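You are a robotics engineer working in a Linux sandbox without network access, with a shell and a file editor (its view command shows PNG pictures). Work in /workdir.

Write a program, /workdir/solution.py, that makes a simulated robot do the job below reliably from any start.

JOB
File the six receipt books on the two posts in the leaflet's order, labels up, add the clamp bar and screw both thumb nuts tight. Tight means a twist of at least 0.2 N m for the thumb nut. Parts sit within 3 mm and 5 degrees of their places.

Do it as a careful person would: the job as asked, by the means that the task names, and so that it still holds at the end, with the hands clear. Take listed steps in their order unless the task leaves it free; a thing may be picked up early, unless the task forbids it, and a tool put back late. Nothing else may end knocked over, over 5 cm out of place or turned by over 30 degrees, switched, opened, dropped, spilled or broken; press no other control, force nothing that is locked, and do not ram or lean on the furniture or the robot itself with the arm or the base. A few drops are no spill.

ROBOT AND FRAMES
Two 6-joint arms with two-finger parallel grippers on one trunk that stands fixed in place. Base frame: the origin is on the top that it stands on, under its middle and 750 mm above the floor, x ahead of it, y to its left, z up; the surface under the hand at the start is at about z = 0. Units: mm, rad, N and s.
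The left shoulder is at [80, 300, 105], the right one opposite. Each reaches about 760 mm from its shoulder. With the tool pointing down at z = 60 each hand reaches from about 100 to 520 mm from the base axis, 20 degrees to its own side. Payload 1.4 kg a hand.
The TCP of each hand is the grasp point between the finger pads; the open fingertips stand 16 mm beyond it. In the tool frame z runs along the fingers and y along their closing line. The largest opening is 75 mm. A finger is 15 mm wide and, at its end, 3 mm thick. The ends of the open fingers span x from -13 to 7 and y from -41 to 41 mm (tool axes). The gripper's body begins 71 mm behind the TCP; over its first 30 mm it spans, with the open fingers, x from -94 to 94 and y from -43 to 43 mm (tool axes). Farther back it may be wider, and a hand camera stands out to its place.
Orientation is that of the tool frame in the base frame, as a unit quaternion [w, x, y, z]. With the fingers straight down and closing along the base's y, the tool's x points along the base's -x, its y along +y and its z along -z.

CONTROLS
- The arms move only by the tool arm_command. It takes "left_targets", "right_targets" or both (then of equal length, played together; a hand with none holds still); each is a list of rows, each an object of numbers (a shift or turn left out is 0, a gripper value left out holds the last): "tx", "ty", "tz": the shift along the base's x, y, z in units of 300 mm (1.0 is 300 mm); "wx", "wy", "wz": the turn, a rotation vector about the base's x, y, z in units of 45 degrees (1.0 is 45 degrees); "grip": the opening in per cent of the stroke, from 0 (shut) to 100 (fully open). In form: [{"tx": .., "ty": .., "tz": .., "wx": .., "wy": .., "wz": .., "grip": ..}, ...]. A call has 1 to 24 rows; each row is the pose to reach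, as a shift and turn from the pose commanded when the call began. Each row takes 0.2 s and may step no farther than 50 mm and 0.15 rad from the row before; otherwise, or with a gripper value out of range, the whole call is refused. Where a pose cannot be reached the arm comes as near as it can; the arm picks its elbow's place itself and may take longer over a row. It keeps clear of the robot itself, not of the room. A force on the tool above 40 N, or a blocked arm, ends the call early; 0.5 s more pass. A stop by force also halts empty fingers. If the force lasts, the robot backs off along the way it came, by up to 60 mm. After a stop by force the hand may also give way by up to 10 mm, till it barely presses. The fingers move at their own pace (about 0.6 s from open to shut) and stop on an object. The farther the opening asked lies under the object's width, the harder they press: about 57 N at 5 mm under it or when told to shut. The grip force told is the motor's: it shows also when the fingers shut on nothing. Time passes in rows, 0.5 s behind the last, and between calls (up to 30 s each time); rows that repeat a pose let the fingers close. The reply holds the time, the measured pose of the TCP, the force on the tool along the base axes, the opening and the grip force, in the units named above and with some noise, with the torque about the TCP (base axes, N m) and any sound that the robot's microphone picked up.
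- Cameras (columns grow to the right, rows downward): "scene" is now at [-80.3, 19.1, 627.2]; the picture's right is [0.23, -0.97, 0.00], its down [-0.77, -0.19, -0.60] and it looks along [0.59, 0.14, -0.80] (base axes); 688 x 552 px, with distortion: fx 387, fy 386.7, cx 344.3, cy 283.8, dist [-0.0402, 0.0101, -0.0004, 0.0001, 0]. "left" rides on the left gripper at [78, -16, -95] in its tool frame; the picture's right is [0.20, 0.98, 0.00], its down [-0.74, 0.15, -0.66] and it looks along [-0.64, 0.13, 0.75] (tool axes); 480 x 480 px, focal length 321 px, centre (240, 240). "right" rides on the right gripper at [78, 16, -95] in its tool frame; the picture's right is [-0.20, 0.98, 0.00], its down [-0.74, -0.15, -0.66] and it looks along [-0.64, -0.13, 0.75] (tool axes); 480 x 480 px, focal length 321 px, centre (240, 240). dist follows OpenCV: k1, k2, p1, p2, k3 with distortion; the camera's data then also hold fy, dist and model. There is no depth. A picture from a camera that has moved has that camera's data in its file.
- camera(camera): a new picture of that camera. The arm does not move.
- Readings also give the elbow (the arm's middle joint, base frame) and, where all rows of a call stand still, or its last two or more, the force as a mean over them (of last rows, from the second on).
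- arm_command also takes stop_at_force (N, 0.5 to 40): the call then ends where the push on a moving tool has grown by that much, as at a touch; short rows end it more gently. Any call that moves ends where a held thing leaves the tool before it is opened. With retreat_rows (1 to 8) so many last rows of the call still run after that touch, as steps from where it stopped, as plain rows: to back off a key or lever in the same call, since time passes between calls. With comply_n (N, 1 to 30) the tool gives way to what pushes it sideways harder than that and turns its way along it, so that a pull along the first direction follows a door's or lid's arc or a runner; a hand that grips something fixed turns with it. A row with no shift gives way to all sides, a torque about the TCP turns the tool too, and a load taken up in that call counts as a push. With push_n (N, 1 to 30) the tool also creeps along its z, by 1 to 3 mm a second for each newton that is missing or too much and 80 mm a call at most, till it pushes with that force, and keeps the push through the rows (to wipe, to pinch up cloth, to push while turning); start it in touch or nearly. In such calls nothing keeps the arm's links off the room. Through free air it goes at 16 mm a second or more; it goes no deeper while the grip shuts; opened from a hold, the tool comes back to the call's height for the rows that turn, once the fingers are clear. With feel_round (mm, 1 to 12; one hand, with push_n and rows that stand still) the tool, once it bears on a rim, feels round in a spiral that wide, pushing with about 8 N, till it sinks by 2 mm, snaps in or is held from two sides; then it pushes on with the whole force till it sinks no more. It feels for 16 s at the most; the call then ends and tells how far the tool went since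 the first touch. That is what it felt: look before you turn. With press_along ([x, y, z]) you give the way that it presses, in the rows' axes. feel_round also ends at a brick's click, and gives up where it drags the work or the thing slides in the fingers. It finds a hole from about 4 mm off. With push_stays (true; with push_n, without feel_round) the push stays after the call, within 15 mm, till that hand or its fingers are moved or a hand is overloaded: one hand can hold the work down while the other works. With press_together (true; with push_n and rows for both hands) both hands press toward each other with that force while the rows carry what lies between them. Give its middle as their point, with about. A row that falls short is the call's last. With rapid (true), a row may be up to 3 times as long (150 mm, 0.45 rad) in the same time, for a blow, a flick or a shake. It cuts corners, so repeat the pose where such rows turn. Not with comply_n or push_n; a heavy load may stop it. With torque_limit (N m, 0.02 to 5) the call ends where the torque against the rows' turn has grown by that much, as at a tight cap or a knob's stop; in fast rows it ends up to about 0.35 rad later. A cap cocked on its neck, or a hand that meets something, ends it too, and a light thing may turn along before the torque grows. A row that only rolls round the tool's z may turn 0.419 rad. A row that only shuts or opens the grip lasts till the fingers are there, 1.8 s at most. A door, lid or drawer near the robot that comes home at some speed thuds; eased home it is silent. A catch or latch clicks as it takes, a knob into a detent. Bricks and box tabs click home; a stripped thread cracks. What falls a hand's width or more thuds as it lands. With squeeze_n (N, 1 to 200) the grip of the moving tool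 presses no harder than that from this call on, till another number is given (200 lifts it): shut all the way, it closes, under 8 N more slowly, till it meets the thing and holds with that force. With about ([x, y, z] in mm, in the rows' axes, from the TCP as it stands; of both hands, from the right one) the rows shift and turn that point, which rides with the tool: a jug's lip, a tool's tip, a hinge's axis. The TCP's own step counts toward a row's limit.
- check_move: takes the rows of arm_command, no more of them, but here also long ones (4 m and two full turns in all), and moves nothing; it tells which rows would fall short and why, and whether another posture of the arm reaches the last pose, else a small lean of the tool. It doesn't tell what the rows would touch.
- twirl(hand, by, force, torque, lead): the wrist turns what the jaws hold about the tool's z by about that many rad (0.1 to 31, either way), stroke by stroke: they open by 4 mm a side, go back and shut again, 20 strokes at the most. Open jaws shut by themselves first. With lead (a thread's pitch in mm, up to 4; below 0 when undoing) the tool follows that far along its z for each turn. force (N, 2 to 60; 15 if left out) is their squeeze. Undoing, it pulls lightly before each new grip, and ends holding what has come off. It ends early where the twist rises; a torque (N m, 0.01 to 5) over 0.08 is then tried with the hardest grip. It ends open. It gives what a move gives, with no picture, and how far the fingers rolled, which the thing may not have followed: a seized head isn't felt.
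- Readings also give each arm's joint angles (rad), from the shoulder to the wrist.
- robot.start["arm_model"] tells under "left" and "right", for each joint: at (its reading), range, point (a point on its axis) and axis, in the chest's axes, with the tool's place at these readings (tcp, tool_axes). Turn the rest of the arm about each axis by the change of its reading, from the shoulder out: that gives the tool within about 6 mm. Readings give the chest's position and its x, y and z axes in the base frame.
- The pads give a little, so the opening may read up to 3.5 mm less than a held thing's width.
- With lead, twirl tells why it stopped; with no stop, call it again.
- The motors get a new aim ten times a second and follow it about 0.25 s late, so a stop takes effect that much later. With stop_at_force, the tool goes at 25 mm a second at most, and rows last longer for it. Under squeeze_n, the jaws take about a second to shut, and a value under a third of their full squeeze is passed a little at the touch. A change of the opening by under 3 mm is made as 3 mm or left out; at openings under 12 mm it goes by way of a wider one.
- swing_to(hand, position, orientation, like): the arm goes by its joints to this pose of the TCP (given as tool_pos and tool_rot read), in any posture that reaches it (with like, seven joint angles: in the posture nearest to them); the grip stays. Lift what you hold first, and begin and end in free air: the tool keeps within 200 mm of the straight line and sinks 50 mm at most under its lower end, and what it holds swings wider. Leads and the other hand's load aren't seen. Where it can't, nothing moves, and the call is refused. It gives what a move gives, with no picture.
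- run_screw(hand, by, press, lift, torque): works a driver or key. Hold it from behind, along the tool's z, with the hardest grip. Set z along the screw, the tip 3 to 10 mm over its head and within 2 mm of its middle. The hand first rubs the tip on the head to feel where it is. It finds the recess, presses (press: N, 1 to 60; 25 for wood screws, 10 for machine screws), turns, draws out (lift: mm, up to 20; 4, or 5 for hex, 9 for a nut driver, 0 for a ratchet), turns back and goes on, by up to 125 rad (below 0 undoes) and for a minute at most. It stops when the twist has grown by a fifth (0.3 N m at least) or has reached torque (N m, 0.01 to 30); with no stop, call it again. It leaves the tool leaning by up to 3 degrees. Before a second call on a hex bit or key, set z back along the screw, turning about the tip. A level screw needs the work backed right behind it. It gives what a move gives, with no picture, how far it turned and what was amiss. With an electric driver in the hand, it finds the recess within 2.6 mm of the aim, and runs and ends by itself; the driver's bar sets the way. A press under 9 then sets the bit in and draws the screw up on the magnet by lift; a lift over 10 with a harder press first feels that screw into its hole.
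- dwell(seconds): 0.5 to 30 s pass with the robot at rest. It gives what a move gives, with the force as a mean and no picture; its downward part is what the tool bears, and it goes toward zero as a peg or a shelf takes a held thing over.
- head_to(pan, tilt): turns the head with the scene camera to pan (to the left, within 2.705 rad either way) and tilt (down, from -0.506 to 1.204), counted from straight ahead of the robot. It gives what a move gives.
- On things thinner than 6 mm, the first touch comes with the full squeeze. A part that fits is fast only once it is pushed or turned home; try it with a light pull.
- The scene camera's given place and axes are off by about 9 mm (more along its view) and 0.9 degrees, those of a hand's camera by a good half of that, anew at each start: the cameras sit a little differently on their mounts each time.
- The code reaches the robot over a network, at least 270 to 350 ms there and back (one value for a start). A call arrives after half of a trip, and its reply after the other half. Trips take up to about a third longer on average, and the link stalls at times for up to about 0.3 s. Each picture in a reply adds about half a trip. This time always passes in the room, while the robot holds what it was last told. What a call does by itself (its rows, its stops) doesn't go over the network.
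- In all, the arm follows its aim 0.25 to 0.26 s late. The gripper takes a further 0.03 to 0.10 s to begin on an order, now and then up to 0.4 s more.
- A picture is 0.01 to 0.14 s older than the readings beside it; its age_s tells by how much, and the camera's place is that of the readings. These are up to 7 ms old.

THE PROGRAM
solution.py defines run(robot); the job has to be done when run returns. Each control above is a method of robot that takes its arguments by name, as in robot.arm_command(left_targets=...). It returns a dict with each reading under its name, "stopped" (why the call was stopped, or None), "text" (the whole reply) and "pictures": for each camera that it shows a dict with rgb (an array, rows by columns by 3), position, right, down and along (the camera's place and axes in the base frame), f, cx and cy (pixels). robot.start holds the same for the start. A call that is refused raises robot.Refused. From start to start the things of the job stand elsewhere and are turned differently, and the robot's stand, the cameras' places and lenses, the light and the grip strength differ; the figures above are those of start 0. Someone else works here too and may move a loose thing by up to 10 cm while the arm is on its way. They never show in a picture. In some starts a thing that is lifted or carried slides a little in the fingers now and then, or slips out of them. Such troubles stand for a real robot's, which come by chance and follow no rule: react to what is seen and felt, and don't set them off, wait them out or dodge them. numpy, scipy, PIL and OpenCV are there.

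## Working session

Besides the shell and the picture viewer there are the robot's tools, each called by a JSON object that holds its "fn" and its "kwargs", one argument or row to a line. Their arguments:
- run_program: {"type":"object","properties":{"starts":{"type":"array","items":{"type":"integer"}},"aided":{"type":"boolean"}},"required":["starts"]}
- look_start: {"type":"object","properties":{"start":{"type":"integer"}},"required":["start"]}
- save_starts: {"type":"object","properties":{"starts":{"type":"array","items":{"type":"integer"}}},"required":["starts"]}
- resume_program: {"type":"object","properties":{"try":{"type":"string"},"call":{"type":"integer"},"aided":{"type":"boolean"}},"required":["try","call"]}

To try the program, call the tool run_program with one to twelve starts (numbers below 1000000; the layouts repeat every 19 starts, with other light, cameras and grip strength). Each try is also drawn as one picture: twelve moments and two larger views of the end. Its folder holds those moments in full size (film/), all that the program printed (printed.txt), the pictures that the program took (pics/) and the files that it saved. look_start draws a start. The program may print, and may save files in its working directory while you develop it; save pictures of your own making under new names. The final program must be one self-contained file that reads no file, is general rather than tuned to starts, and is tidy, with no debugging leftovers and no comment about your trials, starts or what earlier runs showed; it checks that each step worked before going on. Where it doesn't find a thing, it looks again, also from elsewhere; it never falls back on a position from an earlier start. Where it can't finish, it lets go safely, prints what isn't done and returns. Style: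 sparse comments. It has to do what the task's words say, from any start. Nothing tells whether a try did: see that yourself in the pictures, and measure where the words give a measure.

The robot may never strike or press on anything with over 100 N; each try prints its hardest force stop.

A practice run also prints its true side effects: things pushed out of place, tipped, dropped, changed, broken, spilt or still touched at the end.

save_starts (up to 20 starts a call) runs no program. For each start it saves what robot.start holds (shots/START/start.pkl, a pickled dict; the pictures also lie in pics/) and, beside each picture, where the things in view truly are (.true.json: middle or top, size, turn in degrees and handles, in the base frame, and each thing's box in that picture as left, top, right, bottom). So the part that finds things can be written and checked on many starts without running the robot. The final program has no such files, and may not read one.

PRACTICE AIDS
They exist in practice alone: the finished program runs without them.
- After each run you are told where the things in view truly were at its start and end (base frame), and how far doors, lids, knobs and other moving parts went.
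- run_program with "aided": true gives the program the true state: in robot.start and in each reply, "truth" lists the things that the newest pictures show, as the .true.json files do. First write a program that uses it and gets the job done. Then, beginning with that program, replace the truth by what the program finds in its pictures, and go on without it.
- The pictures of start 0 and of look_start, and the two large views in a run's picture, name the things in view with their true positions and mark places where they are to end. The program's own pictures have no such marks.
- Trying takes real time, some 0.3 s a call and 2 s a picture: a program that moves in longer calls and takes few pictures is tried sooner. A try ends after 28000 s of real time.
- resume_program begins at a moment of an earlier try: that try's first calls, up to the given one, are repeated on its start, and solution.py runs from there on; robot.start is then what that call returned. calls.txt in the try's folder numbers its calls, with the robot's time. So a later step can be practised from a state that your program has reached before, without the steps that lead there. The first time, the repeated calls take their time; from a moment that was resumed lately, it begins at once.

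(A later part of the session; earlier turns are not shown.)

```bash
cd /workdir; grep -l PROBE runs/*/debug.txt | tr '\n' ' '; echo; for f in $(grep -l PROBE runs/*/debug.txt | tail -5); do echo "== $f $(grep -o 'SNUG, TIGHT = .*' $(dirname $f)/solution.py)"; grep -B3 "PROBE" $f | cut -c1-150 | tail -24; done
```

```text
runs/022_start121/debug.txt runs/022_start131/debug.txt runs/025_start190/debug.txt runs/025_start191/debug.txt runs/025_start192/debug.txt runs/025_start194/debug.txt runs/025_start197/debug.txt runs/025_start207/debug.txt 
== runs/025_start191/debug.txt SNUG, TIGHT = 0.25, 0.32
 487 1297.6       stroke 0 71.3 [-1.7  2.2 -0.5] [ 1.4 -0.4  0.7] [0.01, 0.03, -0.11] 22.4 54.4 stopped in row 12 (left hand): the torque grew by the 
 493 1314.7       stroke 2 35.5 [ 4.4 -0.1  0.2] [-1.3  2.  -1.5] [0.04, -0.13, -0.09] 24.2 54.0 stopped in row 15 (left hand): the torque grew by the
 499 1330.1       stroke 2 20.9 [-1.2  1.5 -0.9] [-2.8  2.5 -0.3] [0.07, 0.02, -0.11] 22.4 54.2 stopped in row 10 (left hand): the torque grew by the 
 500 1330.1       PROBE before (-106.0, 99.0)
 506 1341.5       PROBE gripped (-106.0, 99.0) [0.16, 0.01, 0.02] 23.9
 508 1344.5       PROBE 6 5.3 (-106.0, 99.0) [-0.01, -0.08, 0.12]
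 510 1347.4       PROBE 12 9.9 (-108.0, 99.0) [0.07, 0.26, 0.36]
 512 1350.3       PROBE 18 15.9 (-112.0, 99.0) [0.22, 0.39, 0.37]
 514 1353.3       PROBE 24 22.6 (-117.0, 99.0) [-0.02, 0.16, 0.15]
 516 1356.2       PROBE 30 29.0 (-122.0, 99.0) [0.11, 0.04, 0.16]
--
 521 1364.0    nut seen 0.9 [ 0.  -0.3  0.4 -0.2 -0.2  0. ]
 527 1377.3       stroke 2 19.6 [ 0.7 -0.3 -0.3] [-2.2  0.6 -0.3] [-0.13, -0.1, -0.06] 22.6 54.1 stopped in row 10 (left hand): the torque grew by the
 533 1391.1       stroke 2 19.0 [ 1.4 -0.5  0.7] [-3.8  2.6 -0.2] [-0.03, -0.04, -0.09] 22.6 53.8 stopped in row 9 (left hand): the torque grew by the
 534 1391.1       PROBE before (-133.0, 99.0)
 539 1399.1       PROBE gripped (-133.0, 99.0) [0.03, 0.01, -0.01] 24.2
 541 1402.0       PROBE 6 4.4 (-133.0, 99.0) [0.09, 0.11, 0.18]
 543 1404.8       PROBE 12 11.0 (-133.0, 99.0) [0.21, 0.2, 0.07]
 545 1407.7       PROBE 18 17.2 (-133.0, 99.0) [-0.08, -0.17, 0.06]
 547 1410.6       PROBE 24 20.2 (-133.0, 99.0) [-0.06, -0.02, 0.51]
 549 1413.5       PROBE 30 24.2 (-133.0, 99.0) [-0.22, 0.02, 0.81]
== runs/025_start192/debug.txt SNUG, TIGHT = 0.25, 0.32
 513 1353.2       stroke 0 9.8 [0.5 1.1 0.3] [ 3.4 -0.6  1.6] [0.06, 0.06, -0.14] 22.3 51.6 stopped in row 3 (left hand): the torque grew by the amoun
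 519 1367.5       stroke 2 23.4 [0.4 0.6 0.1] [1.  0.1 1. ] [0.0, -0.04, -0.06] 22.3 51.0 stopped in row 11 (left hand): the torque grew by the amount
 525 1384.3       stroke 2 49.1 [0.8 0.1 0.4] [ 1.  -0.3  1.1] [-0.07, -0.09, -0.04] 22.3 51.1 stopped in row 19 (left hand): the torque grew by the a
 526 1384.3       PROBE before (48.0, 99.0)
 531 1393.0       PROBE gripped (48.0, 99.0) [-0.03, 0.3, -0.06] 22.8
 533 1395.9       PROBE 6 3.6 (48.0, 99.0) [0.08, 0.21, 0.29]
 535 1398.7       PROBE 12 9.5 (43.0, 99.0) [0.04, 0.12, 0.31]
 537 1401.5       PROBE 18 15.0 (38.0, 99.0) [0.22, 0.18, 0.32]
 539 1404.3       PROBE 24 20.7 (33.0, 99.0) [0.1, 0.16, 0.42]
 541 1407.1       PROBE 30 26.6 (27.0, 99.0) [0.28, 0.27, 0.38]
--
 546 1414.0    nut seen 0.84 [-0.2 -0.2  0.3 -0.4 -0.8  0. ]
 553 1434.3       stroke 2 62.6 [-0.5  0.5 -0.6] [0.  0.2 0.5] [-0.04, -0.02, 0.02] 23.9 51.0 stopped in row 23 (left hand): the torque grew by the am
 558 1444.5       stroke 2 4.3 [ 0.6  1.5 -0.2] [ 2.3 -2.5  1.5] [-0.07, -0.02, -0.03] 22.5 51.0 stopped in row 3 (left hand): the torque grew by the 
 559 1444.5       PROBE before (-28.0, 99.0)
 565 1455.3       PROBE gripped (-27.0, 99.0) [0.03, 0.12, -0.08] 23.0
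 567 1458.3       PROBE 6 4.1 (-28.0, 99.0) [0.01, -0.07, 0.25]
 569 1461.2       PROBE 12 7.5 (-28.0, 99.0) [0.19, 0.07, 0.73]
 571 1463.9       PROBE 18 14.2 (-28.0, 99.0) [0.21, 0.09, 0.6]
 573 1466.8       PROBE 24 21.0 (-28.0, 99.0) [-0.03, -0.03, 0.44]
 575 1469.7       PROBE 30 27.8 (-28.0, 99.0) [-0.04, 0.01, 0.33]
== runs/025_start194/debug.txt SNUG, TIGHT = 0.25, 0.32
 456 1262.2       stroke 0 56.5 [-0.5  1.7  0.9] [-1.1 -1.7 -0.4] [0.07, 0.03, -0.06] 22.4 55.0 stopped in row 9 (right hand): the torque grew by the 
 462 1279.7       stroke 2 51.4 [-1.2  0.6 -1.5] [-0.4 -1.3 -0.4] [0.04, 0.01, -0.08] 22.7 55.3 stopped in row 21 (right hand): the torque grew by the
 468 1293.5       stroke 2 7.6 [ 0.2 -2.  -0.4] [-0.4 -0.2  0.8] [-0.06, 0.16, 0.01] 22.4 54.6 stopped in row 4 (right hand): the torque grew by the a
 469 1293.5       PROBE before (-7.0, 99.0)
 475 1304.4       PROBE gripped (-6.0, 99.0) [-0.05, -0.05, -0.04] 23.4
 477 1307.3       PROBE 6 5.2 (-6.0, 99.0) [-0.04, 0.04, 0.07]
 479 1310.2       PROBE 12 10.0 (-9.0, 99.0) [0.03, 0.04, 0.3]
 481 1313.1       PROBE 18 15.8 (-14.0, 99.0) [0.01, 0.11, 0.33]
 483 1316.0       PROBE 24 21.3 (-20.0, 99.0) [-0.02, 0.11, 0.31]
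 485 1319.0       PROBE 30 27.6 (-26.0, 99.0) [0.02, 0.13, 0.31]
--
 490 1326.6    nut seen 0.67 [ 0.3  0.1  0.2 -0.2 -0.  -0. ]
 497 1345.3       stroke 2 49.2 [0.3 1.2 1.5] [ 0.1 -0.2  0.4] [0.11, 0.1, -0.01] 22.4 55.3 stopped in row 19 (right hand): the torque grew by the amo
 503 1358.6       stroke 2 4.1 [-0.7  1.4 -0.6] [-7.9 -7.  -4.6] [0.1, -0.19, -0.01] 22.4 55.1 stopped in row 4 (right hand): the torque grew by the a
 504 1358.6       PROBE before (87.0, 99.0)
 510 1369.3       PROBE gripped (87.0, 99.0) [0.1, 0.0, -0.06] 23.0
 512 1372.2       PROBE 6 3.8 (87.0, 99.0) [-0.02, 0.12, 0.26]
 514 1375.0       PROBE 12 7.4 (87.0, 99.0) [-0.04, 0.35, 0.69]
 516 1377.9       PROBE 18 14.2 (87.0, 99.0) [-0.09, 0.35, 0.57]
 518 1380.7       PROBE 24 20.4 (87.0, 99.0) [-0.03, 0.11, 0.52]
 520 1383.5       PROBE 30 27.3 (87.0, 99.0) [0.0, 0.28, 0.34]
== runs/025_start197/debug.txt SNUG, TIGHT = 0.25, 0.32
 470 1214.5       stroke 2 63.2 [ 0.4 -1.3 -1.2] [ 5.2 -4.8  2.6] [-0.06, 0.3, 0.33] 22.7 51.0 None
 472 1220.6       stroke 1 18.1 [ 0.3 -0.5 -0.6] [-2.   1.1 -1.3] [-0.09, -0.07, -0.07] 22.4 51.4 stopped in row 8 (left hand): the torque grew by the
 478 1234.6       stroke 2 19.7 [-1.9 -0.9 -1.2] [-2.7  3.3  0.5] [-0.06, -0.03, -0.03] 22.4 51.3 stopped in row 9 (left hand): the torque grew by the
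 479 1234.6       PROBE before (104.0, 99.0)
 485 1245.3       PROBE gripped (104.0, 99.0) [0.14, 0.11, -0.01] 24.3
 487 1248.1       PROBE 6 5.4 (103.0, 99.0) [0.16, 0.05, 0.11]
 489 1251.0       PROBE 12 11.7 (103.0, 99.0) [-0.01, -0.05, 0.04]
 491 1253.8       PROBE 18 17.9 (104.0, 99.0) [0.25, 0.08, 0.02]
 493 1256.6       PROBE 24 22.1 (102.0, 99.0) [-0.06, -0.04, 0.26]
 495 1259.4       PROBE 30 28.2 (96.0, 99.0) [0.0, -0.03, 0.3]
--
 503 1280.3    nut seen 0.79 [ 0.  -0.1 -0.   0.1 -0.3 -0. ]
 510 1297.4       stroke 2 32.1 [-1.1 -1.3  0.7] [-1.6 -0.7  0.2] [0.04, 0.04, 0.01] 22.4 50.9 stopped in row 14 (right hand): the torque grew by the 
 515 1306.4       stroke 2 0.3 [-0.8  1.2 -1.1] [-3.2 -1.6  0.4] [0.13, -0.05, 0.02] 24.0 50.5 stopped in row 3 (right hand): the torque grew by the a
 516 1306.4       PROBE before (167.0, 99.0)
 521 1316.2       PROBE gripped (167.0, 99.0) [0.03, -0.06, 0.04] 24.0
 523 1318.9       PROBE 6 3.7 (167.0, 99.0) [0.05, 0.29, 0.46]
 525 1321.6       PROBE 12 10.3 (167.0, 99.0) [-0.01, -0.11, 0.17]
 527 1324.3       PROBE 18 17.1 (167.0, 99.0) [0.01, 0.31, 0.18]
 529 1327.2       PROBE 24 23.7 (167.0, 99.0) [0.03, 0.12, -0.04]
 531 1329.9       PROBE 30 29.1 (168.0, 99.0) [0.01, 0.01, 0.03]
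== runs/025_start207/debug.txt SNUG, TIGHT = 0.25, 0.32
 472 1230.8       stroke 0 19.3 [ 0.4 -0.2  0.2] [ 4.  -1.5  1.8] [0.16, 0.17, -0.12] 22.4 54.6 stopped in row 4 (left hand): the torque grew by the a
 478 1247.9       stroke 2 54.9 [ 1.8 -0.3  0. ] [ 1.9 -0.3  0.7] [-0.06, 0.0, -0.02] 22.4 54.9 stopped in row 21 (left hand): the torque grew by the 
 484 1262.3       stroke 2 14.1 [-1.2 -3.3  1.9] [0.1 0.3 0.4] [-0.07, -0.04, -0.07] 22.7 55.3 stopped in row 7 (left hand): the torque grew by the am
 485 1262.3       PROBE before (-138.0, 99.0)
 491 1272.9       PROBE gripped (-138.0, 99.0) [-0.05, -0.15, 0.0] 23.8
 493 1275.5       PROBE 6 5.1 (-138.0, 99.0) [0.04, 0.2, 0.02]
 495 1278.2       PROBE 12 11.4 (-138.0, 99.0) [0.06, 0.23, 0.06]
 497 1280.9       PROBE 18 15.6 (-140.0, 99.0) [0.06, 0.26, 0.22]
 499 1283.6       PROBE 24 21.4 (-146.0, 99.0) [0.16, 0.31, 0.27]
 501 1286.3       PROBE 30 27.1 (-151.0, 99.0) [0.24, 0.28, 0.32]
--
 506 1292.6    nut seen 0.7 [-0.4  0.3  0.2 -0.4 -0.  -0. ]
 513 1310.8       stroke 2 50.4 [ 2.6  0.6 -0.9] [-0.6 -0.1 -0.3] [-0.02, -0.06, -0.02] 22.4 54.8 stopped in row 21 (left hand): the torque grew by th
 519 1323.6       stroke 2 5.2 [ 1.   0.6 -0.7] [-0.4  1.1  0.1] [0.07, 0.07, -0.08] 22.7 55.1 stopped in row 4 (left hand): the torque grew by the am
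 520 1323.6       PROBE before (-70.0, 99.0)
 526 1334.1       PROBE gripped (-70.0, 99.0) [-0.03, 0.07, -0.03] 23.0
 528 1336.8       PROBE 6 4.5 (-70.0, 99.0) [0.02, -0.02, 0.17]
 530 1339.5       PROBE 12 7.8 (-70.0, 99.0) [0.21, 0.06, 0.72]
 532 1342.2       PROBE 18 13.2 (-70.0, 99.0) [-0.03, 0.0, 0.77]
 534 1344.9       PROBE 24 20.0 (-70.0, 99.0) [0.15, 0.16, 0.62]
 536 1347.6       PROBE 30 26.7 (-70.0, 99.0) [0.3, 0.2, 0.49]
```

```bash
cd /workdir; for d in runs/030_start296 runs/029_start273 runs/030_start301; do echo "== $d"; grep "screw\|stroke\|FAILED" $d/debug.txt | awk '/screw/{print; n=0} /stroke/{ if ($4=="1" || /torque/) print} /FAILED/{print}' | cut -c1-175 | tail -26; done
```

```text
== runs/030_start296
 222  528.6 FAILED clamp bar the fingers missed it
 239  573.7 FAILED clamp bar it is not where it was
 258  639.6 FAILED clamp bar it is not where it was
 412 1003.3 screw first thumb nut 3.3437491175797636 left [ 0.26  0.   -0.97] 149.99999999999997
 478 1228.0       stroke 0 102.0 [-0.   0.5  0. ] [ 2.9 -1.7  1.5] [0.05, 0.09, -0.07] 22.4 57.0 stopped in row 15 (left hand): the torque grew by the amount asked; th
 482 1241.2       stroke 1 31.5 [ 0.7  0.6 -1.4] [-0.5  0.6  0. ] [-0.09, -0.09, -0.07] 22.4 56.9 stopped in row 14 (left hand): the torque grew by the amount asked; th
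 488 1258.2       stroke 1 11.9 [ 0.2  0.6 -0.1] [ 0.  -0.2  0.4] [0.11, 0.09, 0.05] 23.9 57.4 stopped in row 7 (left hand): the torque grew by the amount asked; the
 520 1328.5 screw second thumb nut 3.998691895623754 left [ 0.26  0.   -0.97] 135.0
 601 1601.5       stroke 0 85.4 [-0.2 -0.  -0.5] [ 2.7 -2.1  2.4] [-0.07, 0.11, -0.11] 22.4 57.4 stopped in row 13 (left hand): the torque grew by the amount asked; th
 605 1616.0       stroke 1 62.9 [-0.5 -1.2 -1.2] [-5.   2.5 -0.2] [-0.19, 0.09, 0.37] 22.8 56.7 None
 610 1629.7       stroke 1 15.0 [ 1.8  1.2 -1.6] [-1.6  0.9 -0.1] [-0.02, -0.04, -0.06] 22.4 57.2 stopped in row 7 (left hand): the torque grew by the amount asked; the
 614 1640.0       stroke 1 15.9 [ 1.   0.5 -1. ] [-0.3  0.3  0. ] [0.06, -0.07, 0.03] 22.4 57.4 stopped in row 7 (left hand): the torque grew by the amount asked; the
 617 1643.6 screw first thumb nut 3.3686379796874544 left [ 0.26  0.   -0.97] 149.99999999999997
 625 1663.3       stroke 1 45.0 [ 1.2 -0.5  1.2] [-0.4  0.   0.2] [0.04, -0.04, 0.0] 22.4 57.5 stopped in row 19 (left hand): the torque grew by the amount asked; th
 629 1672.2       stroke 1 0.2 [-0.4 -1.2  0.6] [-0.3  0.  -1.1] [-0.01, -0.03, 0.01] 22.4 56.7 stopped in row 3 (left hand): the torque grew by the amount asked; the
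 632 1675.6 screw second thumb nut 4.046712807934951 left [ 0.26  0.   -0.97] 135.0
 639 1689.8       stroke 1 17.2 [0.5 0.4 0.7] [-0.4  0.6  0.1] [0.06, 0.03, -0.11] 22.4 56.7 stopped in row 8 (left hand): the torque grew by the amount asked; the
 643 1700.1       stroke 1 17.8 [ 1.  -0.1 -1.4] [-0.6  2.  -0.6] [-0.14, 0.04, -0.06] 22.4 56.7 stopped in row 8 (left hand): the torque grew by the amount asked; the
== runs/029_start273
  53  111.3 FAILED January book stopped in row 4 (right hand): the held thing left the tool; the commanded pose is now the measured one
 116  258.2 FAILED February book it does not sit
 220  495.6 FAILED June book stopped in row 11 (right hand): the held thing left the tool; the commanded pose is now the measured one
 355  785.8 screw first thumb nut 8.547392762590508 right [ 0.57  0.   -0.82] 105.0
 465 1130.1       stroke 0 65.4 [-2.3  1.  -0.9] [1.5 0.9 0.8] [0.06, 0.04, -0.01] 22.4 51.0 stopped in row 10 (right hand): the torque grew by the amount asked; t
 469 1144.8       stroke 1 62.7 [-0.9  1.3 -0.7] [1.  0.8 0.3] [0.11, 0.07, 0.04] 22.6 51.3 stopped in row 23 (right hand): the torque grew by the amount asked; t
 473 1157.8       stroke 1 39.6 [-2.1 -0.4 -2.1] [-2.9 -0.7 -0.1] [0.04, 0.05, -0.16] 22.4 51.0 stopped in row 17 (right hand): the torque grew by the amount asked; t
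 479 1176.9       stroke 1 41.5 [-2.   0.1 -0.5] [-1.5 -1.4 -0.6] [0.07, -0.12, 0.38] 22.7 51.3 stopped in row 18 (right hand): the torque grew by the amount asked; t
 507 1231.9 screw second thumb nut 5.820854466612911 left [ 0.57  0.   -0.82] 119.99999999999999
 601 1534.2       stroke 0 110.6 [-1.8 -0.6 -1.4] [ 6.5 -3.3  2.9] [0.09, 0.11, -0.09] 22.6 50.9 stopped in row 16 (left hand): the torque grew by the amount asked; th
 606 1552.4       stroke 1 59.0 [ 0.1 -0.8 -2.4] [-0.6 -0.5  0.9] [0.02, 0.0, -0.05] 22.6 51.4 stopped in row 22 (left hand): the torque grew by the amount asked; th
 611 1566.1       stroke 1 16.3 [ 1.2  0.7 -3.4] [-1.7  2.6  0. ] [0.05, -0.03, -0.06] 22.6 51.4 stopped in row 7 (left hand): the torque grew by the amount asked; the
 615 1576.1       stroke 1 18.5 [-0.6  0.8 -1.7] [-0.7  0.8 -0.8] [-0.05, 0.0, -0.05] 22.6 50.7 stopped in row 8 (left hand): the torque grew by the amount asked; the
 618 1579.8 screw first thumb nut 8.554054518267034 right [ 0.57  0.   -0.82] 105.0
 629 1608.5       stroke 1 0.3 [-0.3  0.6  0. ] [-2.  -0.7  0.1] [0.08, 0.05, 0.1] 23.3 50.6 stopped in row 3 (right hand): the torque grew by the amount asked; th
 633 1616.6       stroke 1 -0.0 [-0.3  1.2 -1.4] [-4.2 -2.  -2. ] [0.11, 0.01, 0.15] 23.3 51.1 stopped in row 3 (right hand): the torque grew by the amount asked; th
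 636 1620.1 screw second thumb nut 5.813750506722444 left [ 0.57  0.   -0.82] 119.99999999999999
 646 1648.1       stroke 1 21.7 [-0.5  0.5 -0.4] [-2.8  2.9 -0.9] [-0.09, -0.07, -0.03] 22.4 51.1 stopped in row 9 (left hand): the torque grew by the amount asked; the
 650 1658.6       stroke 1 23.8 [-0.   0.1 -0.9] [-2.3  3.9 -2. ] [-0.14, -0.09, -0.03] 22.4 51.3 stopped in row 10 (left hand): the torque grew by the amount asked; th
== runs/030_start301
 328  805.1 screw first thumb nut 3.8202586637936404 right [ 0.26  0.   -0.97] 135.0
 408 1074.2       stroke 0 58.9 [ 1.7 -0.7  0.5] [2.9 2.9 2.3] [0.01, 0.08, -0.06] 22.4 53.3 stopped in row 9 (right hand): the torque grew by the amount asked; th
 413 1090.6       stroke 1 44.4 [2.4 1.9 0.3] [-0.7  0.4 -0.2] [0.13, 0.0, -0.07] 22.4 53.0 stopped in row 18 (right hand): the torque grew by the amount asked; t
 417 1102.0       stroke 1 19.5 [ 0.2 -0.3 -2.2] [4.2 2.2 1.4] [-0.02, 0.04, 0.11] 22.8 52.7 stopped in row 9 (right hand): the torque grew by the amount asked; th
 447 1162.6 screw second thumb nut 2.930396617131814 right [ 0.26  0.   -0.97] 149.99999999999997
 520 1422.0       stroke 0 66.5 [ 2.5  1.2 -1.5] [-2.8 -1.2 -0.5] [0.04, -0.04, -0.11] 22.4 53.4 stopped in row 10 (right hand): the torque grew by the amount asked; t
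 524 1437.5       stroke 1 61.4 [ 2.3  1.3 -1.6] [-0.7  0.1  0.1] [0.03, -0.06, -0.05] 22.4 53.0 stopped in row 23 (right hand): the torque grew by the amount asked; t
 528 1448.0       stroke 1 18.2 [ 0.2  2.9 -2.1] [-1.5 -0.1  0. ] [0.03, 0.1, 0.01] 22.4 52.7 stopped in row 8 (right hand): the torque grew by the amount asked; th
 533 1461.7       stroke 1 19.7 [ 0.2  2.5 -1.7] [-0.3 -1.   0.2] [0.1, 0.05, -0.01] 22.4 52.6 stopped in row 9 (right hand): the torque grew by the amount asked; th
 536 1465.4 screw first thumb nut 3.768409335986635 right [ 0.26  0.   -0.97] 135.0
 544 1484.2       stroke 1 27.9 [0.6 2.  1.2] [ 0.8 -0.3  0.2] [0.15, 0.06, -0.05] 22.4 52.7 stopped in row 13 (right hand): the torque grew by the amount asked; t
 548 1492.4       stroke 1 0.7 [-0.4  1.7 -0.1] [-4.4 -3.  -0.4] [0.12, -0.17, -0.12] 24.1 52.7 stopped in row 3 (right hand): the torque grew by the amount asked; th
 551 1495.9 screw second thumb nut 2.924226053286234 right [ 0.26  0.   -0.97] 149.99999999999997
 558 1510.5       stroke 1 21.4 [0.4 1.6 0.6] [1.9 0.7 1.6] [0.0, 0.06, -0.1] 22.4 53.2 stopped in row 9 (right hand): the torque grew by the amount asked; th
 562 1520.7       stroke 1 23.5 [ 0.6  2.6 -0.2] [-7.1 -3.4 -1. ] [-0.03, 0.03, 0.09] 22.4 53.1 stopped in row 10 (right hand): the torque grew by the amount asked; t
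```

```bash
cd /workdir; cmp solution.py dev/final_v1.py && echo same; grep -n "TIGHT\|SNUG" src/*.py; ls runs | tail -8
```

```text
same
src/80_job.py:3:SNUG, TIGHT = 0.25, 0.32
src/80_job.py:362:                           torque_limit=TIGHT if gently else SNUG)
034_start351
034_start352
034_start353
034_start354
034_start356
034_start357
034_start358
036_start349
```

```bash
cd /workdir; cat src/80_job.py
```

```text
SNUG, TIGHT = 0.25, 0.32
HOP = 16.0
ATTEMPTS = 10


class Hands(Planner):
    """Takes parts, and lays them down."""

    def refit(self, arm, part, span):
        """Looks at a part that lies about where it is thought to, and notes its pose."""
        view, T = self.look(arm), self.places[part]
        starts = edge_search(view, part, swivelled(T, -3, 0, 3), span, span, 1.0 if span < 8 else 2.0, 3)
        fit = best_fit(view, part, starts, T, part.POLISH)
        log('   refit', part.name, *(fit and (round(fit.score, 2), fit.count, g6(gap(T, fit.T))) or ()))
        if fit.score < 0.85 * part.SURE:
            self.examined.discard(part)
            raise Failed('it is not where it was')
        self.places[part] = fit.T

    def pick(self, part, plan):
        """Takes and lifts a part; returns the view of it in the fingers."""
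        arm, grasp = plan.arm, plan.grasp
        planned = part.grasp_frame(self.places[part])

        def tool(back):
            T = part.grasp_frame(self.places[part])
            if isinstance(part, Nut):
                T = pose(apply(self.places[part], part.middle) - apply(planned, part.middle)) @ planned
            return T @ grasp.tool @ pose(-Z * back)

        self.travel(arm, arm.reach(tool(HOVER)), OPEN)
        self.refit(arm, part, 12)
        arm.glide(tool(30), 20)
        self.refit(arm, part, 3)
        self.examined.discard(part)
        arm.glide(tool(24), grip=grasp.opening)
        arm.glide(tool(3), 10)
        arm.settle(tool(0), 0.8, 2)
        log('   at grasp', g6(gap(arm.pose, tool(0))))
        arm.grip(0, squeeze_n=part.SQUEEZE)
        log('   opening', arm.opening, arm.squeeze)
        if arm.opening < 1.5 or not grasp.width - 5 < arm.opening < grasp.width + 6:
            raise Failed('the fingers missed it')
        arm.held, arm.taken_at = {part: grasp.held}, arm.pose
        P = self.last_seen[part] = self.places.pop(part)[:3, 3]
        arm.glide(raised(arm.pose, max(35, (POST_TOP + 20 - P[2]) * self.over_base(P, 0))), 10)
        return self.check_hold(arm, part)

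    def check_hold(self, arm, part):
        """Looks how the part sits in the fingers; returns the view."""
        view, T = self.look(arm), arm.pose @ arm.held[part]
        fit = Fit([view], part, T, (8, 5, 3, 2, 2), sigma=part.SLACK)
        if fit.score < 0.8:
            turned = [moved(T, np.r_[0, 0, 0, arm.pose[:3, 1] * rad(angle)]) for angle in range(-15, 16, 5)]
            slid = best_fit(view, part, [fit.T] + edge_search(view, part, turned, 8, 8, 1.0), None, Part.SLACK)
            fit = slid if slid.score > fit.score + part.VAGUE else fit
        seen = fit.T
        if isinstance(part, Nut):
            # So small a thing does not show how far away it is.
            sight = unit(apply(seen, part.middle) - view.eye)
            seen = pose(sight * (sight @ (apply(T, part.middle) - apply(seen, part.middle)))) @ seen
        log('   hold', round(fit.score, 2), fit.count, g6(gap(arm.held[part], inv(arm.pose) @ seen)), arm.opening, arm.squeeze, round(norm(gap(seen, fit.T)), 1))
        if fit.score < 0.8 * part.SURE or arm.empty:
            raise Failed('it slipped')
        arm.held[part], view.solids[part] = inv(arm.pose) @ seen, seen
        return view

    def let_go(self, arm, part):
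        self.last_seen[part] = (arm.pose @ arm.held.pop(part))[:3, 3]
        arm.grip(arm.opening + 14)

    def lay_down(self, arm, part):
        """Lays a held part where it can be taken to advantage, or else back."""
        H = arm.held[part]
        tool = self.spot_for(arm, part, H, self.filings(part, self.places[self.base]))[1]
        tool = arm.taken_at if tool is None else tool
        self.travel(arm, arm.reach(raised(tool, 35)))
        with suppress(Failed):
            arm.glide(raised(tool, 6), 10)
            arm.glide(raised(tool, -4), 3)
            if tilt_of(arm.pose @ H) < rad(10) and not isinstance(part, Nut):
                self.examined.add(part)
        log('   laid', show(tool @ H), g6(gap(tool, arm.pose)), arm.force)
        self.places[part] = part.settled(raised(arm.pose, tool[2, 3] - arm.pose[2, 3]) @ H)
        self.let_go(arm, part)
        arm.glide(arm.pose @ pose(-Z * 40), 15)

    def withdraw(self, arm):
        """Lets go of what is not held fast and rises clear of the posts."""
        arm.note(self.robot.dwell(seconds=0.5))
        if arm.empty:
            for part in list(arm.held):
                self.let_go(arm, part)
        try:
            if not arm.held and arm.squeeze > 5:
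                arm.grip(arm.opening + 14)
            if arm.pose[2, 3] < 140:
                arm.glide(raised(arm.pose, 145 - arm.pose[2, 3]))
        except Failed:
            arm.rows([np.r_[0, 0, 10 * k, 0, 0, 0] for k in range(1, 5)])

    def recover(self):
        """Frees the hands after a mishap and looks the desk over anew."""
        for arm in self.arms:
            self.withdraw(arm)
        self.survey()
        for arm in self.arms:
            if arm.held:
                self.withdraw(arm)
            for part in list(arm.held):
                with suppress(Failed):
                    self.check_hold(arm, part)
                self.lay_down(arm, part)
                self.examined.discard(part)


class Hunt:
    """The odds of where the posts' tips truly are, along and across the line of sight from where they were seen."""

    SPOTS = np.array(list(itertools.product(np.arange(-7, 7.1, 0.5), np.arange(-5, 5.1, 0.5))))

    def __init__(self, play):
        self.play, self.unsearched = play, np.ones(len(self.SPOTS))
        self.depth = 3.3

    def near(self, spot):
        return np.exp(-0.5 * (norm(self.SPOTS - spot, axis=-1) / self.play) ** 2)

    def missed(self, spot):
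        self.unsearched *= 1 - 0.9 * self.near(spot)

    def doubt(self):
        self.unsearched **= 0.7

    def best(self, height, sight):
        """The likeliest spot. An error along the line of sight also shows in the height of the touch."""
        odds = self.unsearched * (1 + ((self.SPOTS / [1.8, 1.2]) ** 2).sum(1) / 5) ** -3.5
        if height is not None:
            odds = odds / (1 + (height + 0.5 - self.SPOTS[:, 0] * sight[2] / norm(sight[:2])) ** 2 / 4) ** 2
        return self.SPOTS[(self.near(self.SPOTS[:, None]) @ odds).argmax()]


class Job(Hands):
    """Files the parts and tightens the nuts."""

    def __init__(self, robot):
        super().__init__(robot)
        self.tight = set()

    def prepare(self):
        """Gets an overview, from other angles of the head if need be, and calibrates the arms by it."""
        for pan, tilt in ((0, 1.0), (0.15, 0.9), (-0.15, 1.1), (0, 0.8)):
            self.places, self.head_error = {}, np.eye(4)
            self.robot.head_to(pan=pan, tilt=tilt)
            try:
                self.survey()
                if self.base in self.places and sum(book in self.places for book in BOOKS) > 2:
                    return self.calibrate()
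            except Failed as failure:
                log('FAILED prepare', failure)
                for arm in self.arms:
                    self.withdraw(arm)
        raise Failed('the base and the books could not be sighted')

    def on_posts(self, part, T, base):
        """Whether a part at T has gone down its posts."""
        for seat in part.seats:
            off = inv(base @ seat) @ T
            holes = apply(off, part.HOLES) - part.HOLES
            if norm(holes[:, :2], axis=1).max() < 5.5 and abs(holes[:, 2]).max() < 10 and tilt_of(off) < rad(9):
                return True
        return False

    def sight_shift(self, arm, view, part, seat):
        """How far beside its seat to hold the part so that the posts' tips and much of the stack show."""
        H, base = arm.held[part], self.places[self.base]
        tool = base @ raised(seat, POST_TOP + 10 - seat[2, 3]) @ inv(H)
        options = []
        for radius, angle in itertools.product((10, 20, 30, 40, 55, 70), range(0, 360, 30)):
            way = base[:3, :3] @ rot(Z * rad(angle)) @ X
            if arm.solve(pose(way * radius) @ tool) is not None:
                merits = []
                for slack in (-5, 5):
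                    T = arm.pose @ inv(pose(way * (radius + slack)) @ tool) @ base
                    P = shown(view, self.base.posts, T)
                    tips = [(norm(P - [x, y, POST_TOP], axis=1) < 12).sum() for x, y, _ in apply(seat, part.HOLES)]
                    merits.append(0.5 * min(tips) + 0.3 * np.mean(tips) + min(len(shown(view, self.base, T)), 200) / 10)
                options.append((min(merits) - radius / 10, way * radius))
        if not options:
            raise Failed('the posts are out of reach')
        return max(options, key=lambda option: option[0])[1]

    def fit_base(self, view):
        """The base's pose as this view shows it."""
        base, fits = self.places[self.base], []
        for angles, *box in (((0,), 7, 6, 1.0), ((-4, -2, 0, 2, 4), 18, 6, 1.5)):
            starts = edge_search(view, self.base, swivelled(base, *angles), *box)
            fits.append(best_fit(view, self.base, starts, base, (15, 15, 3, 0.4, 0.4, 3)))
            log('   base', round(fits[-1].score, 2), fits[-1].count, g6(gap(base, fits[-1].T)))
            if fits[-1].score > 0.65:
                break
        rough = max(fits, key=lambda fit: fit.score - 0.01 * fit.oddness)
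        if rough.score < 0.8 * self.base.SURE or rough.count < 25:
            self.examined.discard(self.base)
            raise Failed('the base is not where it was')
        fit = Fit([view], self.base.posts, rough.T, (3, 2, 2), sigma=(0.8, 0.8, 0.5, 0.1, 0.1, 0.6))
        log('   posts', round(fit.score, 2), fit.count, g6(gap(rough.T, fit.T)))
        self.places[self.base] = grounded(fit.T)
        return fit.T

    def seat_for(self, arm, part):
        """The part's seat, turned as suits the way it is held."""
        base, tool = self.places[self.base], inv(arm.held[part])
        if isinstance(part, Nut):
            cost, start, _ = self.stroke(arm, tool, part, base, rad(45))
            seat = inv(base) @ start
        else:
            cost, seat = min(((self.seat_cost(arm, tool, S, base), S) for S in part.seats), key=lambda s: s[0])
        if cost == np.inf:
            raise Failed('it cannot be filed as it is held')
        return seat

    def peck(self, arm, part, goal, sight, hunt):
        """Lowers the part onto the posts' tips here and there till it sinks in; tells whether it did.

        goal is the part's pose with its holes at the tips, sight the camera's line of sight."""
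        def tool(z):
            return raised(goal, z) @ inv(arm.held[part])

        along = unit(sight * [1, 1, 0])
        axes, height = np.array([along, np.cross(Z, along)]), None
        lever = tool(0)[:3, 3] - apply(goal, part.HOLES).mean(0)
        swivel = np.r_[np.cross(Z, lever), Z] * rad(1.8) * (len(part.HOLES) > 1)
        here = hunt.best(height, sight)
        arm.settle(pose(here @ axes) @ tool(5), 0.5)
        down, rows = arm.step_to(pose(here @ axes) @ tool(-9)), [np.zeros(6)]
        for _ in range(5):
            rows += [rows[-1] + down * min(k / 8, 1)
                     + (circling(k / 4, part.PLAY) + swivel * np.sin(k)) * min(k / 4, 1, (13 - k) / 3)
                     for k in range(1, 14)]
            stopped = arm.rows(rows[1:])
            if stopped:
                raise Failed(stopped)
            off = apply(arm.pose @ arm.held[part], part.HOLES) - apply(goal, part.HOLES)
            log('      peck', here, axes @ off.mean(0), off[:, 2], g6(gap(goal, arm.pose @ arm.held[part]))[3:], arm.force)
            if off[:, 2].max() < -hunt.depth:
                return True
            landed, height = axes @ off.mean(0), off[:, 2].mean() if height is None else height
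            hunt.missed(landed)
            start, here = 0.6 * landed + 0.4 * here, hunt.best(height, sight)
            down = down * [0, 0, 1, 0, 0, 0]
            shift = np.r_[(here - start) @ axes, 0, 0, 0]
            rows = [-down * k / 3 for k in range(4)] + [shift - down + circling(k / 4, 2 - k / 3) for k in range(7)]
        arm.rows([-down * k / 3 for k in range(1, 5)])
        return False

    def thread(self, arm, part, view):
        """Sights the posts past the held part and works it onto them; returns the base's pose and the seat."""
        hunt = Hunt(part.PLAY)
        for _ in range(4):
            seat = self.seat_for(arm, part)
            tips = raised(seat, POST_TOP - seat[2, 3])
            beside = pose(self.sight_shift(arm, view, part, seat)) @ self.places[self.base] @ tips @ inv(arm.held[part])
            log('   shift', beside[:3, 3] - (self.places[self.base] @ tips @ inv(arm.held[part]))[:3, 3])
            self.travel(arm, arm.reach(raised(beside, 22)))
            arm.settle(raised(beside, 10), passes=1)
            view = self.check_hold(arm, part)
            base = self.fit_base(view)
            sunk = self.peck(arm, part, base @ tips, unit(apply(base @ tips, part.HOLES).mean(0) - view.eye), hunt)
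            deeper = 0 if isinstance(part, Nut) else 6
            if sunk and deeper:
                arm.glide(raised(arm.pose, -deeper - 3), 4)
            view = self.check_hold(arm, part)
            if sunk:
                if isinstance(part, Nut):
                    base = self.fit_base(view)
                off = apply(inv(base @ tips) @ arm.pose @ arm.held[part], part.HOLES) - part.HOLES
                log('      sunk', *off)
                if off[:, 2].max() < -2.8 - deeper and norm(off[:, :2], axis=1).max() < 4 * part.PLAY:
                    return base, seat
                hunt.depth = min(hunt.depth + deeper / 4, 6)
            arm.glide(raised(arm.pose, POST_TOP + 20 - (arm.pose @ arm.held[part])[2, 3]), 8)
            view = self.check_hold(arm, part)
            hunt.doubt()
        raise Failed('it does not go onto the posts')

    def put_on(self, arm, part, view):
        """Files a held part, and looks whether it sits."""
        base, seat = self.thread(arm, part, view)
        T, tool = arm.pose @ arm.held[part], inv(arm.held[part])
        if isinstance(part, Nut):
            arm.rows(self.arc(arm, T, tool, 0, rad(45), 0.07))
            log('   nut turned', show(inv(base) @ arm.pose @ arm.held[part]), arm.force)
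        else:
            posts = apply(base, [[x, POST_Y, POST_TOP] for x in (-POST_X, POST_X)])
            tool = pose(np.r_[gap(base @ seat, T)[:2], -2]) @ base @ seat @ tool
            while distance_to_boxes(apply(inv(tool), posts), hand_boxes(OPEN)[-1:]) < 3:
                tool = raised(tool, 1)
            arm.glide(tool, 7)
            log('   down', g6(gap(seat, inv(base) @ arm.pose @ arm.held[part])), arm.force)
            if part is self.bar or arm.pose[2, 3] > tool[2, 3] + 6:
                arm.rows([circling(k / 5, min(2, k / 2, (16 - k) / 2)) for k in range(17)])
                log('   shaken', g6(gap(seat, inv(base) @ arm.pose @ arm.held[part])), arm.force)
        self.let_go(arm, part)
        arm.glide(raised(arm.pose, max(22, POST_TOP + 12 - self.last_seen[part][2])))
        view = self.look(arm)
        view.solids = {self.base: base}
        fit = best_fit(view, part, edge_search(view, part, [base @ seat], 3, 6, 1.0, 3), None, (3, 3, 4, 4, 4, 4))
        log('   seated', round(fit.score, 2), g6(gap(seat, inv(base) @ fit.T)))
        if fit.score < part.SURE or not self.on_posts(part, fit.T, base):
            raise Failed('it does not sit')

    def bring(self, part):
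        """Gets a part onto the posts, by way of a spot on the desk where no hand can do it at once."""
        for _ in range(5):
            self.locate(part)
            if self.on_posts(part, self.places[part], self.places[self.base]):
                self.last_seen[part] = self.places.pop(part)[:3, 3]
                return self.examined.discard(part)
            plan = self.plan(part)
            log(part.name, show(self.places[part]), plan.arm.side, round(plan.cost, 1), plan.grasp.tool[:3, 3], plan.grasp.tool[:3, 2], 'direct' if plan.direct else 'RELAY')
            self.tried[part, plan.arm, plan.grasp.key] += 1
            view = self.pick(part, plan)
            if plan.direct:
                return self.put_on(plan.arm, part, view)
            self.lay_down(plan.arm, part)
        raise Failed('it cannot be taken so that it fits')

    @staticmethod
    def arc(arm, start, tool, a, b, rate):
        """Rows that turn the tool clockwise about a nut's axis from angle a to b."""
        path = [arm.reach(start @ turn(-Z * x) @ tool) for x in np.linspace(a, b, int(abs(b - a) / rate) + 2)]
        if any(q is None for q in path):
            raise Failed('out of reach')
        return [gap(arm.chain(path[0])[0], arm.chain(q)[0]) for q in path[1:]]

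    def sight_nut(self, arm, nut, start):
        """Where a nut sits on its post as the hand sees it, turned like start, and how high above its seat."""
        view = self.look(arm)
        view.solids = {nut: start}
        seat = self.fit_base(view) @ nut.seats[0]
        view.solids = {}
        fit = best_fit(view, nut, [raised(seat, z) for z in (0, 3, 6)], None, (0.5, 0.5, 4, 2, 2, 2))
        log('   nut seen', round(fit.score, 2), g6(gap(seat, fit.T)))
        if fit.score < 0.8 * nut.SURE:
            self.base.filed.remove(nut)
            raise Failed('it is not on its post')
        return flat(*fit.T[:3, 3], yaw_of(start)), fit.T[2, 3] - seat[2, 3]

    def twist(self, arm, start, tool, angle, sink, gently):
        """Takes hold of a nut from above, gives it one stroke and goes back over the bar's handle.

        Returns how far the hand turned, whether the torque stopped it, and how far the nut pulled it aside."""
        arm.settle(start @ tool, 1.3)
        arm.grip(0, squeeze_n=HARDEST)
        if not 20 < arm.opening < 27:
            raise Failed('the fingers missed it')
        rows = self.arc(arm, start, tool, 0, angle, 0.05 if gently else 0.135)
        stopped = arm.rows([row - np.r_[Z, 0, 0, 0] * sink * (k + 1) / len(rows) for k, row in enumerate(rows)],
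                           torque_limit=TIGHT if gently else SNUG)
        turned = angle / 2 - wrap(yaw_of(arm.pose @ inv(tool)) - yaw_of(start) + angle / 2)
        aside = gap(start @ turn(-Z * turned) @ tool, arm.pose)[:3]
        log('      stroke', int(gently), round(deg(turned), 1), aside.round(1), arm.force, arm.reply[f'{arm.side}_ft_torque'], arm.opening, arm.squeeze, stopped and stopped[:70])
        if stopped and 'torque' not in stopped:
            raise Failed(stopped)
        hop = np.r_[Z, 0, 0, 0] * HOP
        back = self.arc(arm, start, tool, max(turned, 0.01), 0, 0.28)
        rows = [0 * hop, hop, hop, hop] + [hop + row for row in back]
        blocked = arm.rows(rows, [NUT_OPENING - 6] * 3 + [NUT_OPENING] * (len(rows) - 3), rapid=True)
        if blocked:
            raise Failed(blocked)
        return turned, bool(stopped), norm(aside[:2])

    def screw(self, nut):
        """Runs a nut down its post and tightens it."""
        cost, arm, tool, start, angle = self.turning(nut, self.places[self.base])
        log('screw', nut.name, cost, arm.side, tool[:3, 2], deg(angle))
        if cost == np.inf:
            raise Failed('it is out of reach')
        self.travel(arm, arm.reach(raised(start @ tool, 32)), NUT_OPENING + 8)
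        gentle, stops, aside = 2 * (nut in self.tight), 0, np.inf
        turns_left = (NUT_TRAVEL + 4) / THREAD_PITCH
        while stops < 2:
            if turns_left < 0:
                raise Failed('it does not get tight')
            if aside > 4.5:
                arm.glide(raised(start @ tool, 32), grip=NUT_OPENING + 8)
                start, height = self.sight_nut(arm, nut, start)
                lowest = start[2, 3] - height - 0.5
                arm.glide(raised(start @ tool, HOP), grip=NUT_OPENING)
            end = min(angle, 1.15) if gentle else angle
            sink = min(THREAD_PITCH * end / (2 * np.pi), start[2, 3] - lowest)
            turned, stopped, aside = self.twist(arm, start, tool, end, sink, gentle > 0)
            turns_left -= max(turned, 0.8) / (2 * np.pi)
            start = raised(start, -sink * turned / end)
            stops = stops + (turned < 0.8) if stopped and gentle else 0
            gentle = 2 if stopped else max(gentle - 1, 0)
        arm.glide(raised(start @ tool, 32), grip=NUT_OPENING + 8)
        if self.sight_nut(arm, nut, start)[1] > 2.5:
            raise Failed('it is stuck above the bar')
        self.tight.add(nut)

    def fit(self, part):
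        """Does the step for one part, trying anew after mishaps."""
        for attempt in range(ATTEMPTS):
            try:
                if attempt:
                    self.recover()
                self.locate(self.base)
                if part not in self.base.filed:
                    self.bring(part)
                    self.base.filed.append(part)
                if isinstance(part, Nut):
                    self.screw(part)
                return
            except Failed as failure:
                log('FAILED', part.name, failure)
                reason = failure
        self.tight.discard(part)
        raise Failed(f'{part.name}: {reason}')

    def undone(self):
        return [part.name for part in self.parts
                if part not in (self.tight if isinstance(part, Nut) else self.base.filed)]

    def stand_back(self):
        """Lays down what the hands hold and takes them away from the work."""
        for arm in self.arms:
            self.withdraw(arm)
            for part in list(arm.held):
                with suppress(Failed):
                    self.lay_down(arm, part)
            with suppress(Failed):
                self.park(arm)


def run(robot):
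    job = Job(robot)
    try:
        job.prepare()
        for part in job.parts + job.nuts:
            job.fit(part)
    except Exception as failure:
        print(f'Stopped - {failure}. Not done:', ', '.join(job.undone()))
    job.stand_back()
```

```bash
cd /workdir; ls -ld --time-style=full-iso runs/03[2-6]* | awk '{print $7, $9}' | cut -c1-8,19-; ls dev; cat dev/build.sh; ls runs/036_start349; cat runs/036_start349/printed.txt | tail -70; tail -5 runs/034_start349/calls.txt; head -3 runs/036_start349/calls.txt
```

```text
11:44:59 runs/032_start315
13:26:35 runs/033_start323
13:40:43 runs/033_start325
13:40:01 runs/033_start326
13:19:14 runs/033_start328
13:54:18 runs/033_start329
13:43:34 runs/033_start330
13:58:07 runs/033_start331
13:36:11 runs/033_start334
13:26:46 runs/033_start336
13:50:38 runs/033_start338
13:35:09 runs/033_start340
13:36:35 runs/033_start341
15:44:12 runs/034_start343
15:30:08 runs/034_start346
15:38:53 runs/034_start348
15:43:30 runs/034_start349
15:39:42 runs/034_start350
15:26:29 runs/034_start351
15:34:00 runs/034_start352
15:33:23 runs/034_start353
15:36:12 runs/034_start354
15:33:33 runs/034_start356
15:44:03 runs/034_start357
15:46:58 runs/034_start358
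17:32:27 runs/036_start349
bench.py
bench2.py
build.sh
cols.py
crop.py
ed.py
exam.py
final.py
final_v1.py
full.py
geofit.py
hold.py
kin0.py
lib0.py
load.py
meas.py
mkexam.py
mkhold.py
mont.py
moves.py
rec.py
t1.py
t10.py
t11.py
t12.py
t13.py
t14.py
t2.py
t3.py
t4.py
t5.py
t6.py
t7.py
t8.py
t9.py
truth.py
views.py
vis0.py
#!/bin/bash
# usage: build.sh exp.py
cd /workdir; cat src/*.py dev/rec.py $1 > solution.py; python3 -c "import solution"
calls.txt
debug.txt
film
film.png
pics
printed.txt
solution.py
649 1710.6 s camera
650 1712.4 s dwell
651 1718.3 s arm_command
652 1720.9 s arm_command
653 1722.2 s dwell
1 1.2 s head_to
2 5.9 s arm_command
3 10.2 s arm_command
```

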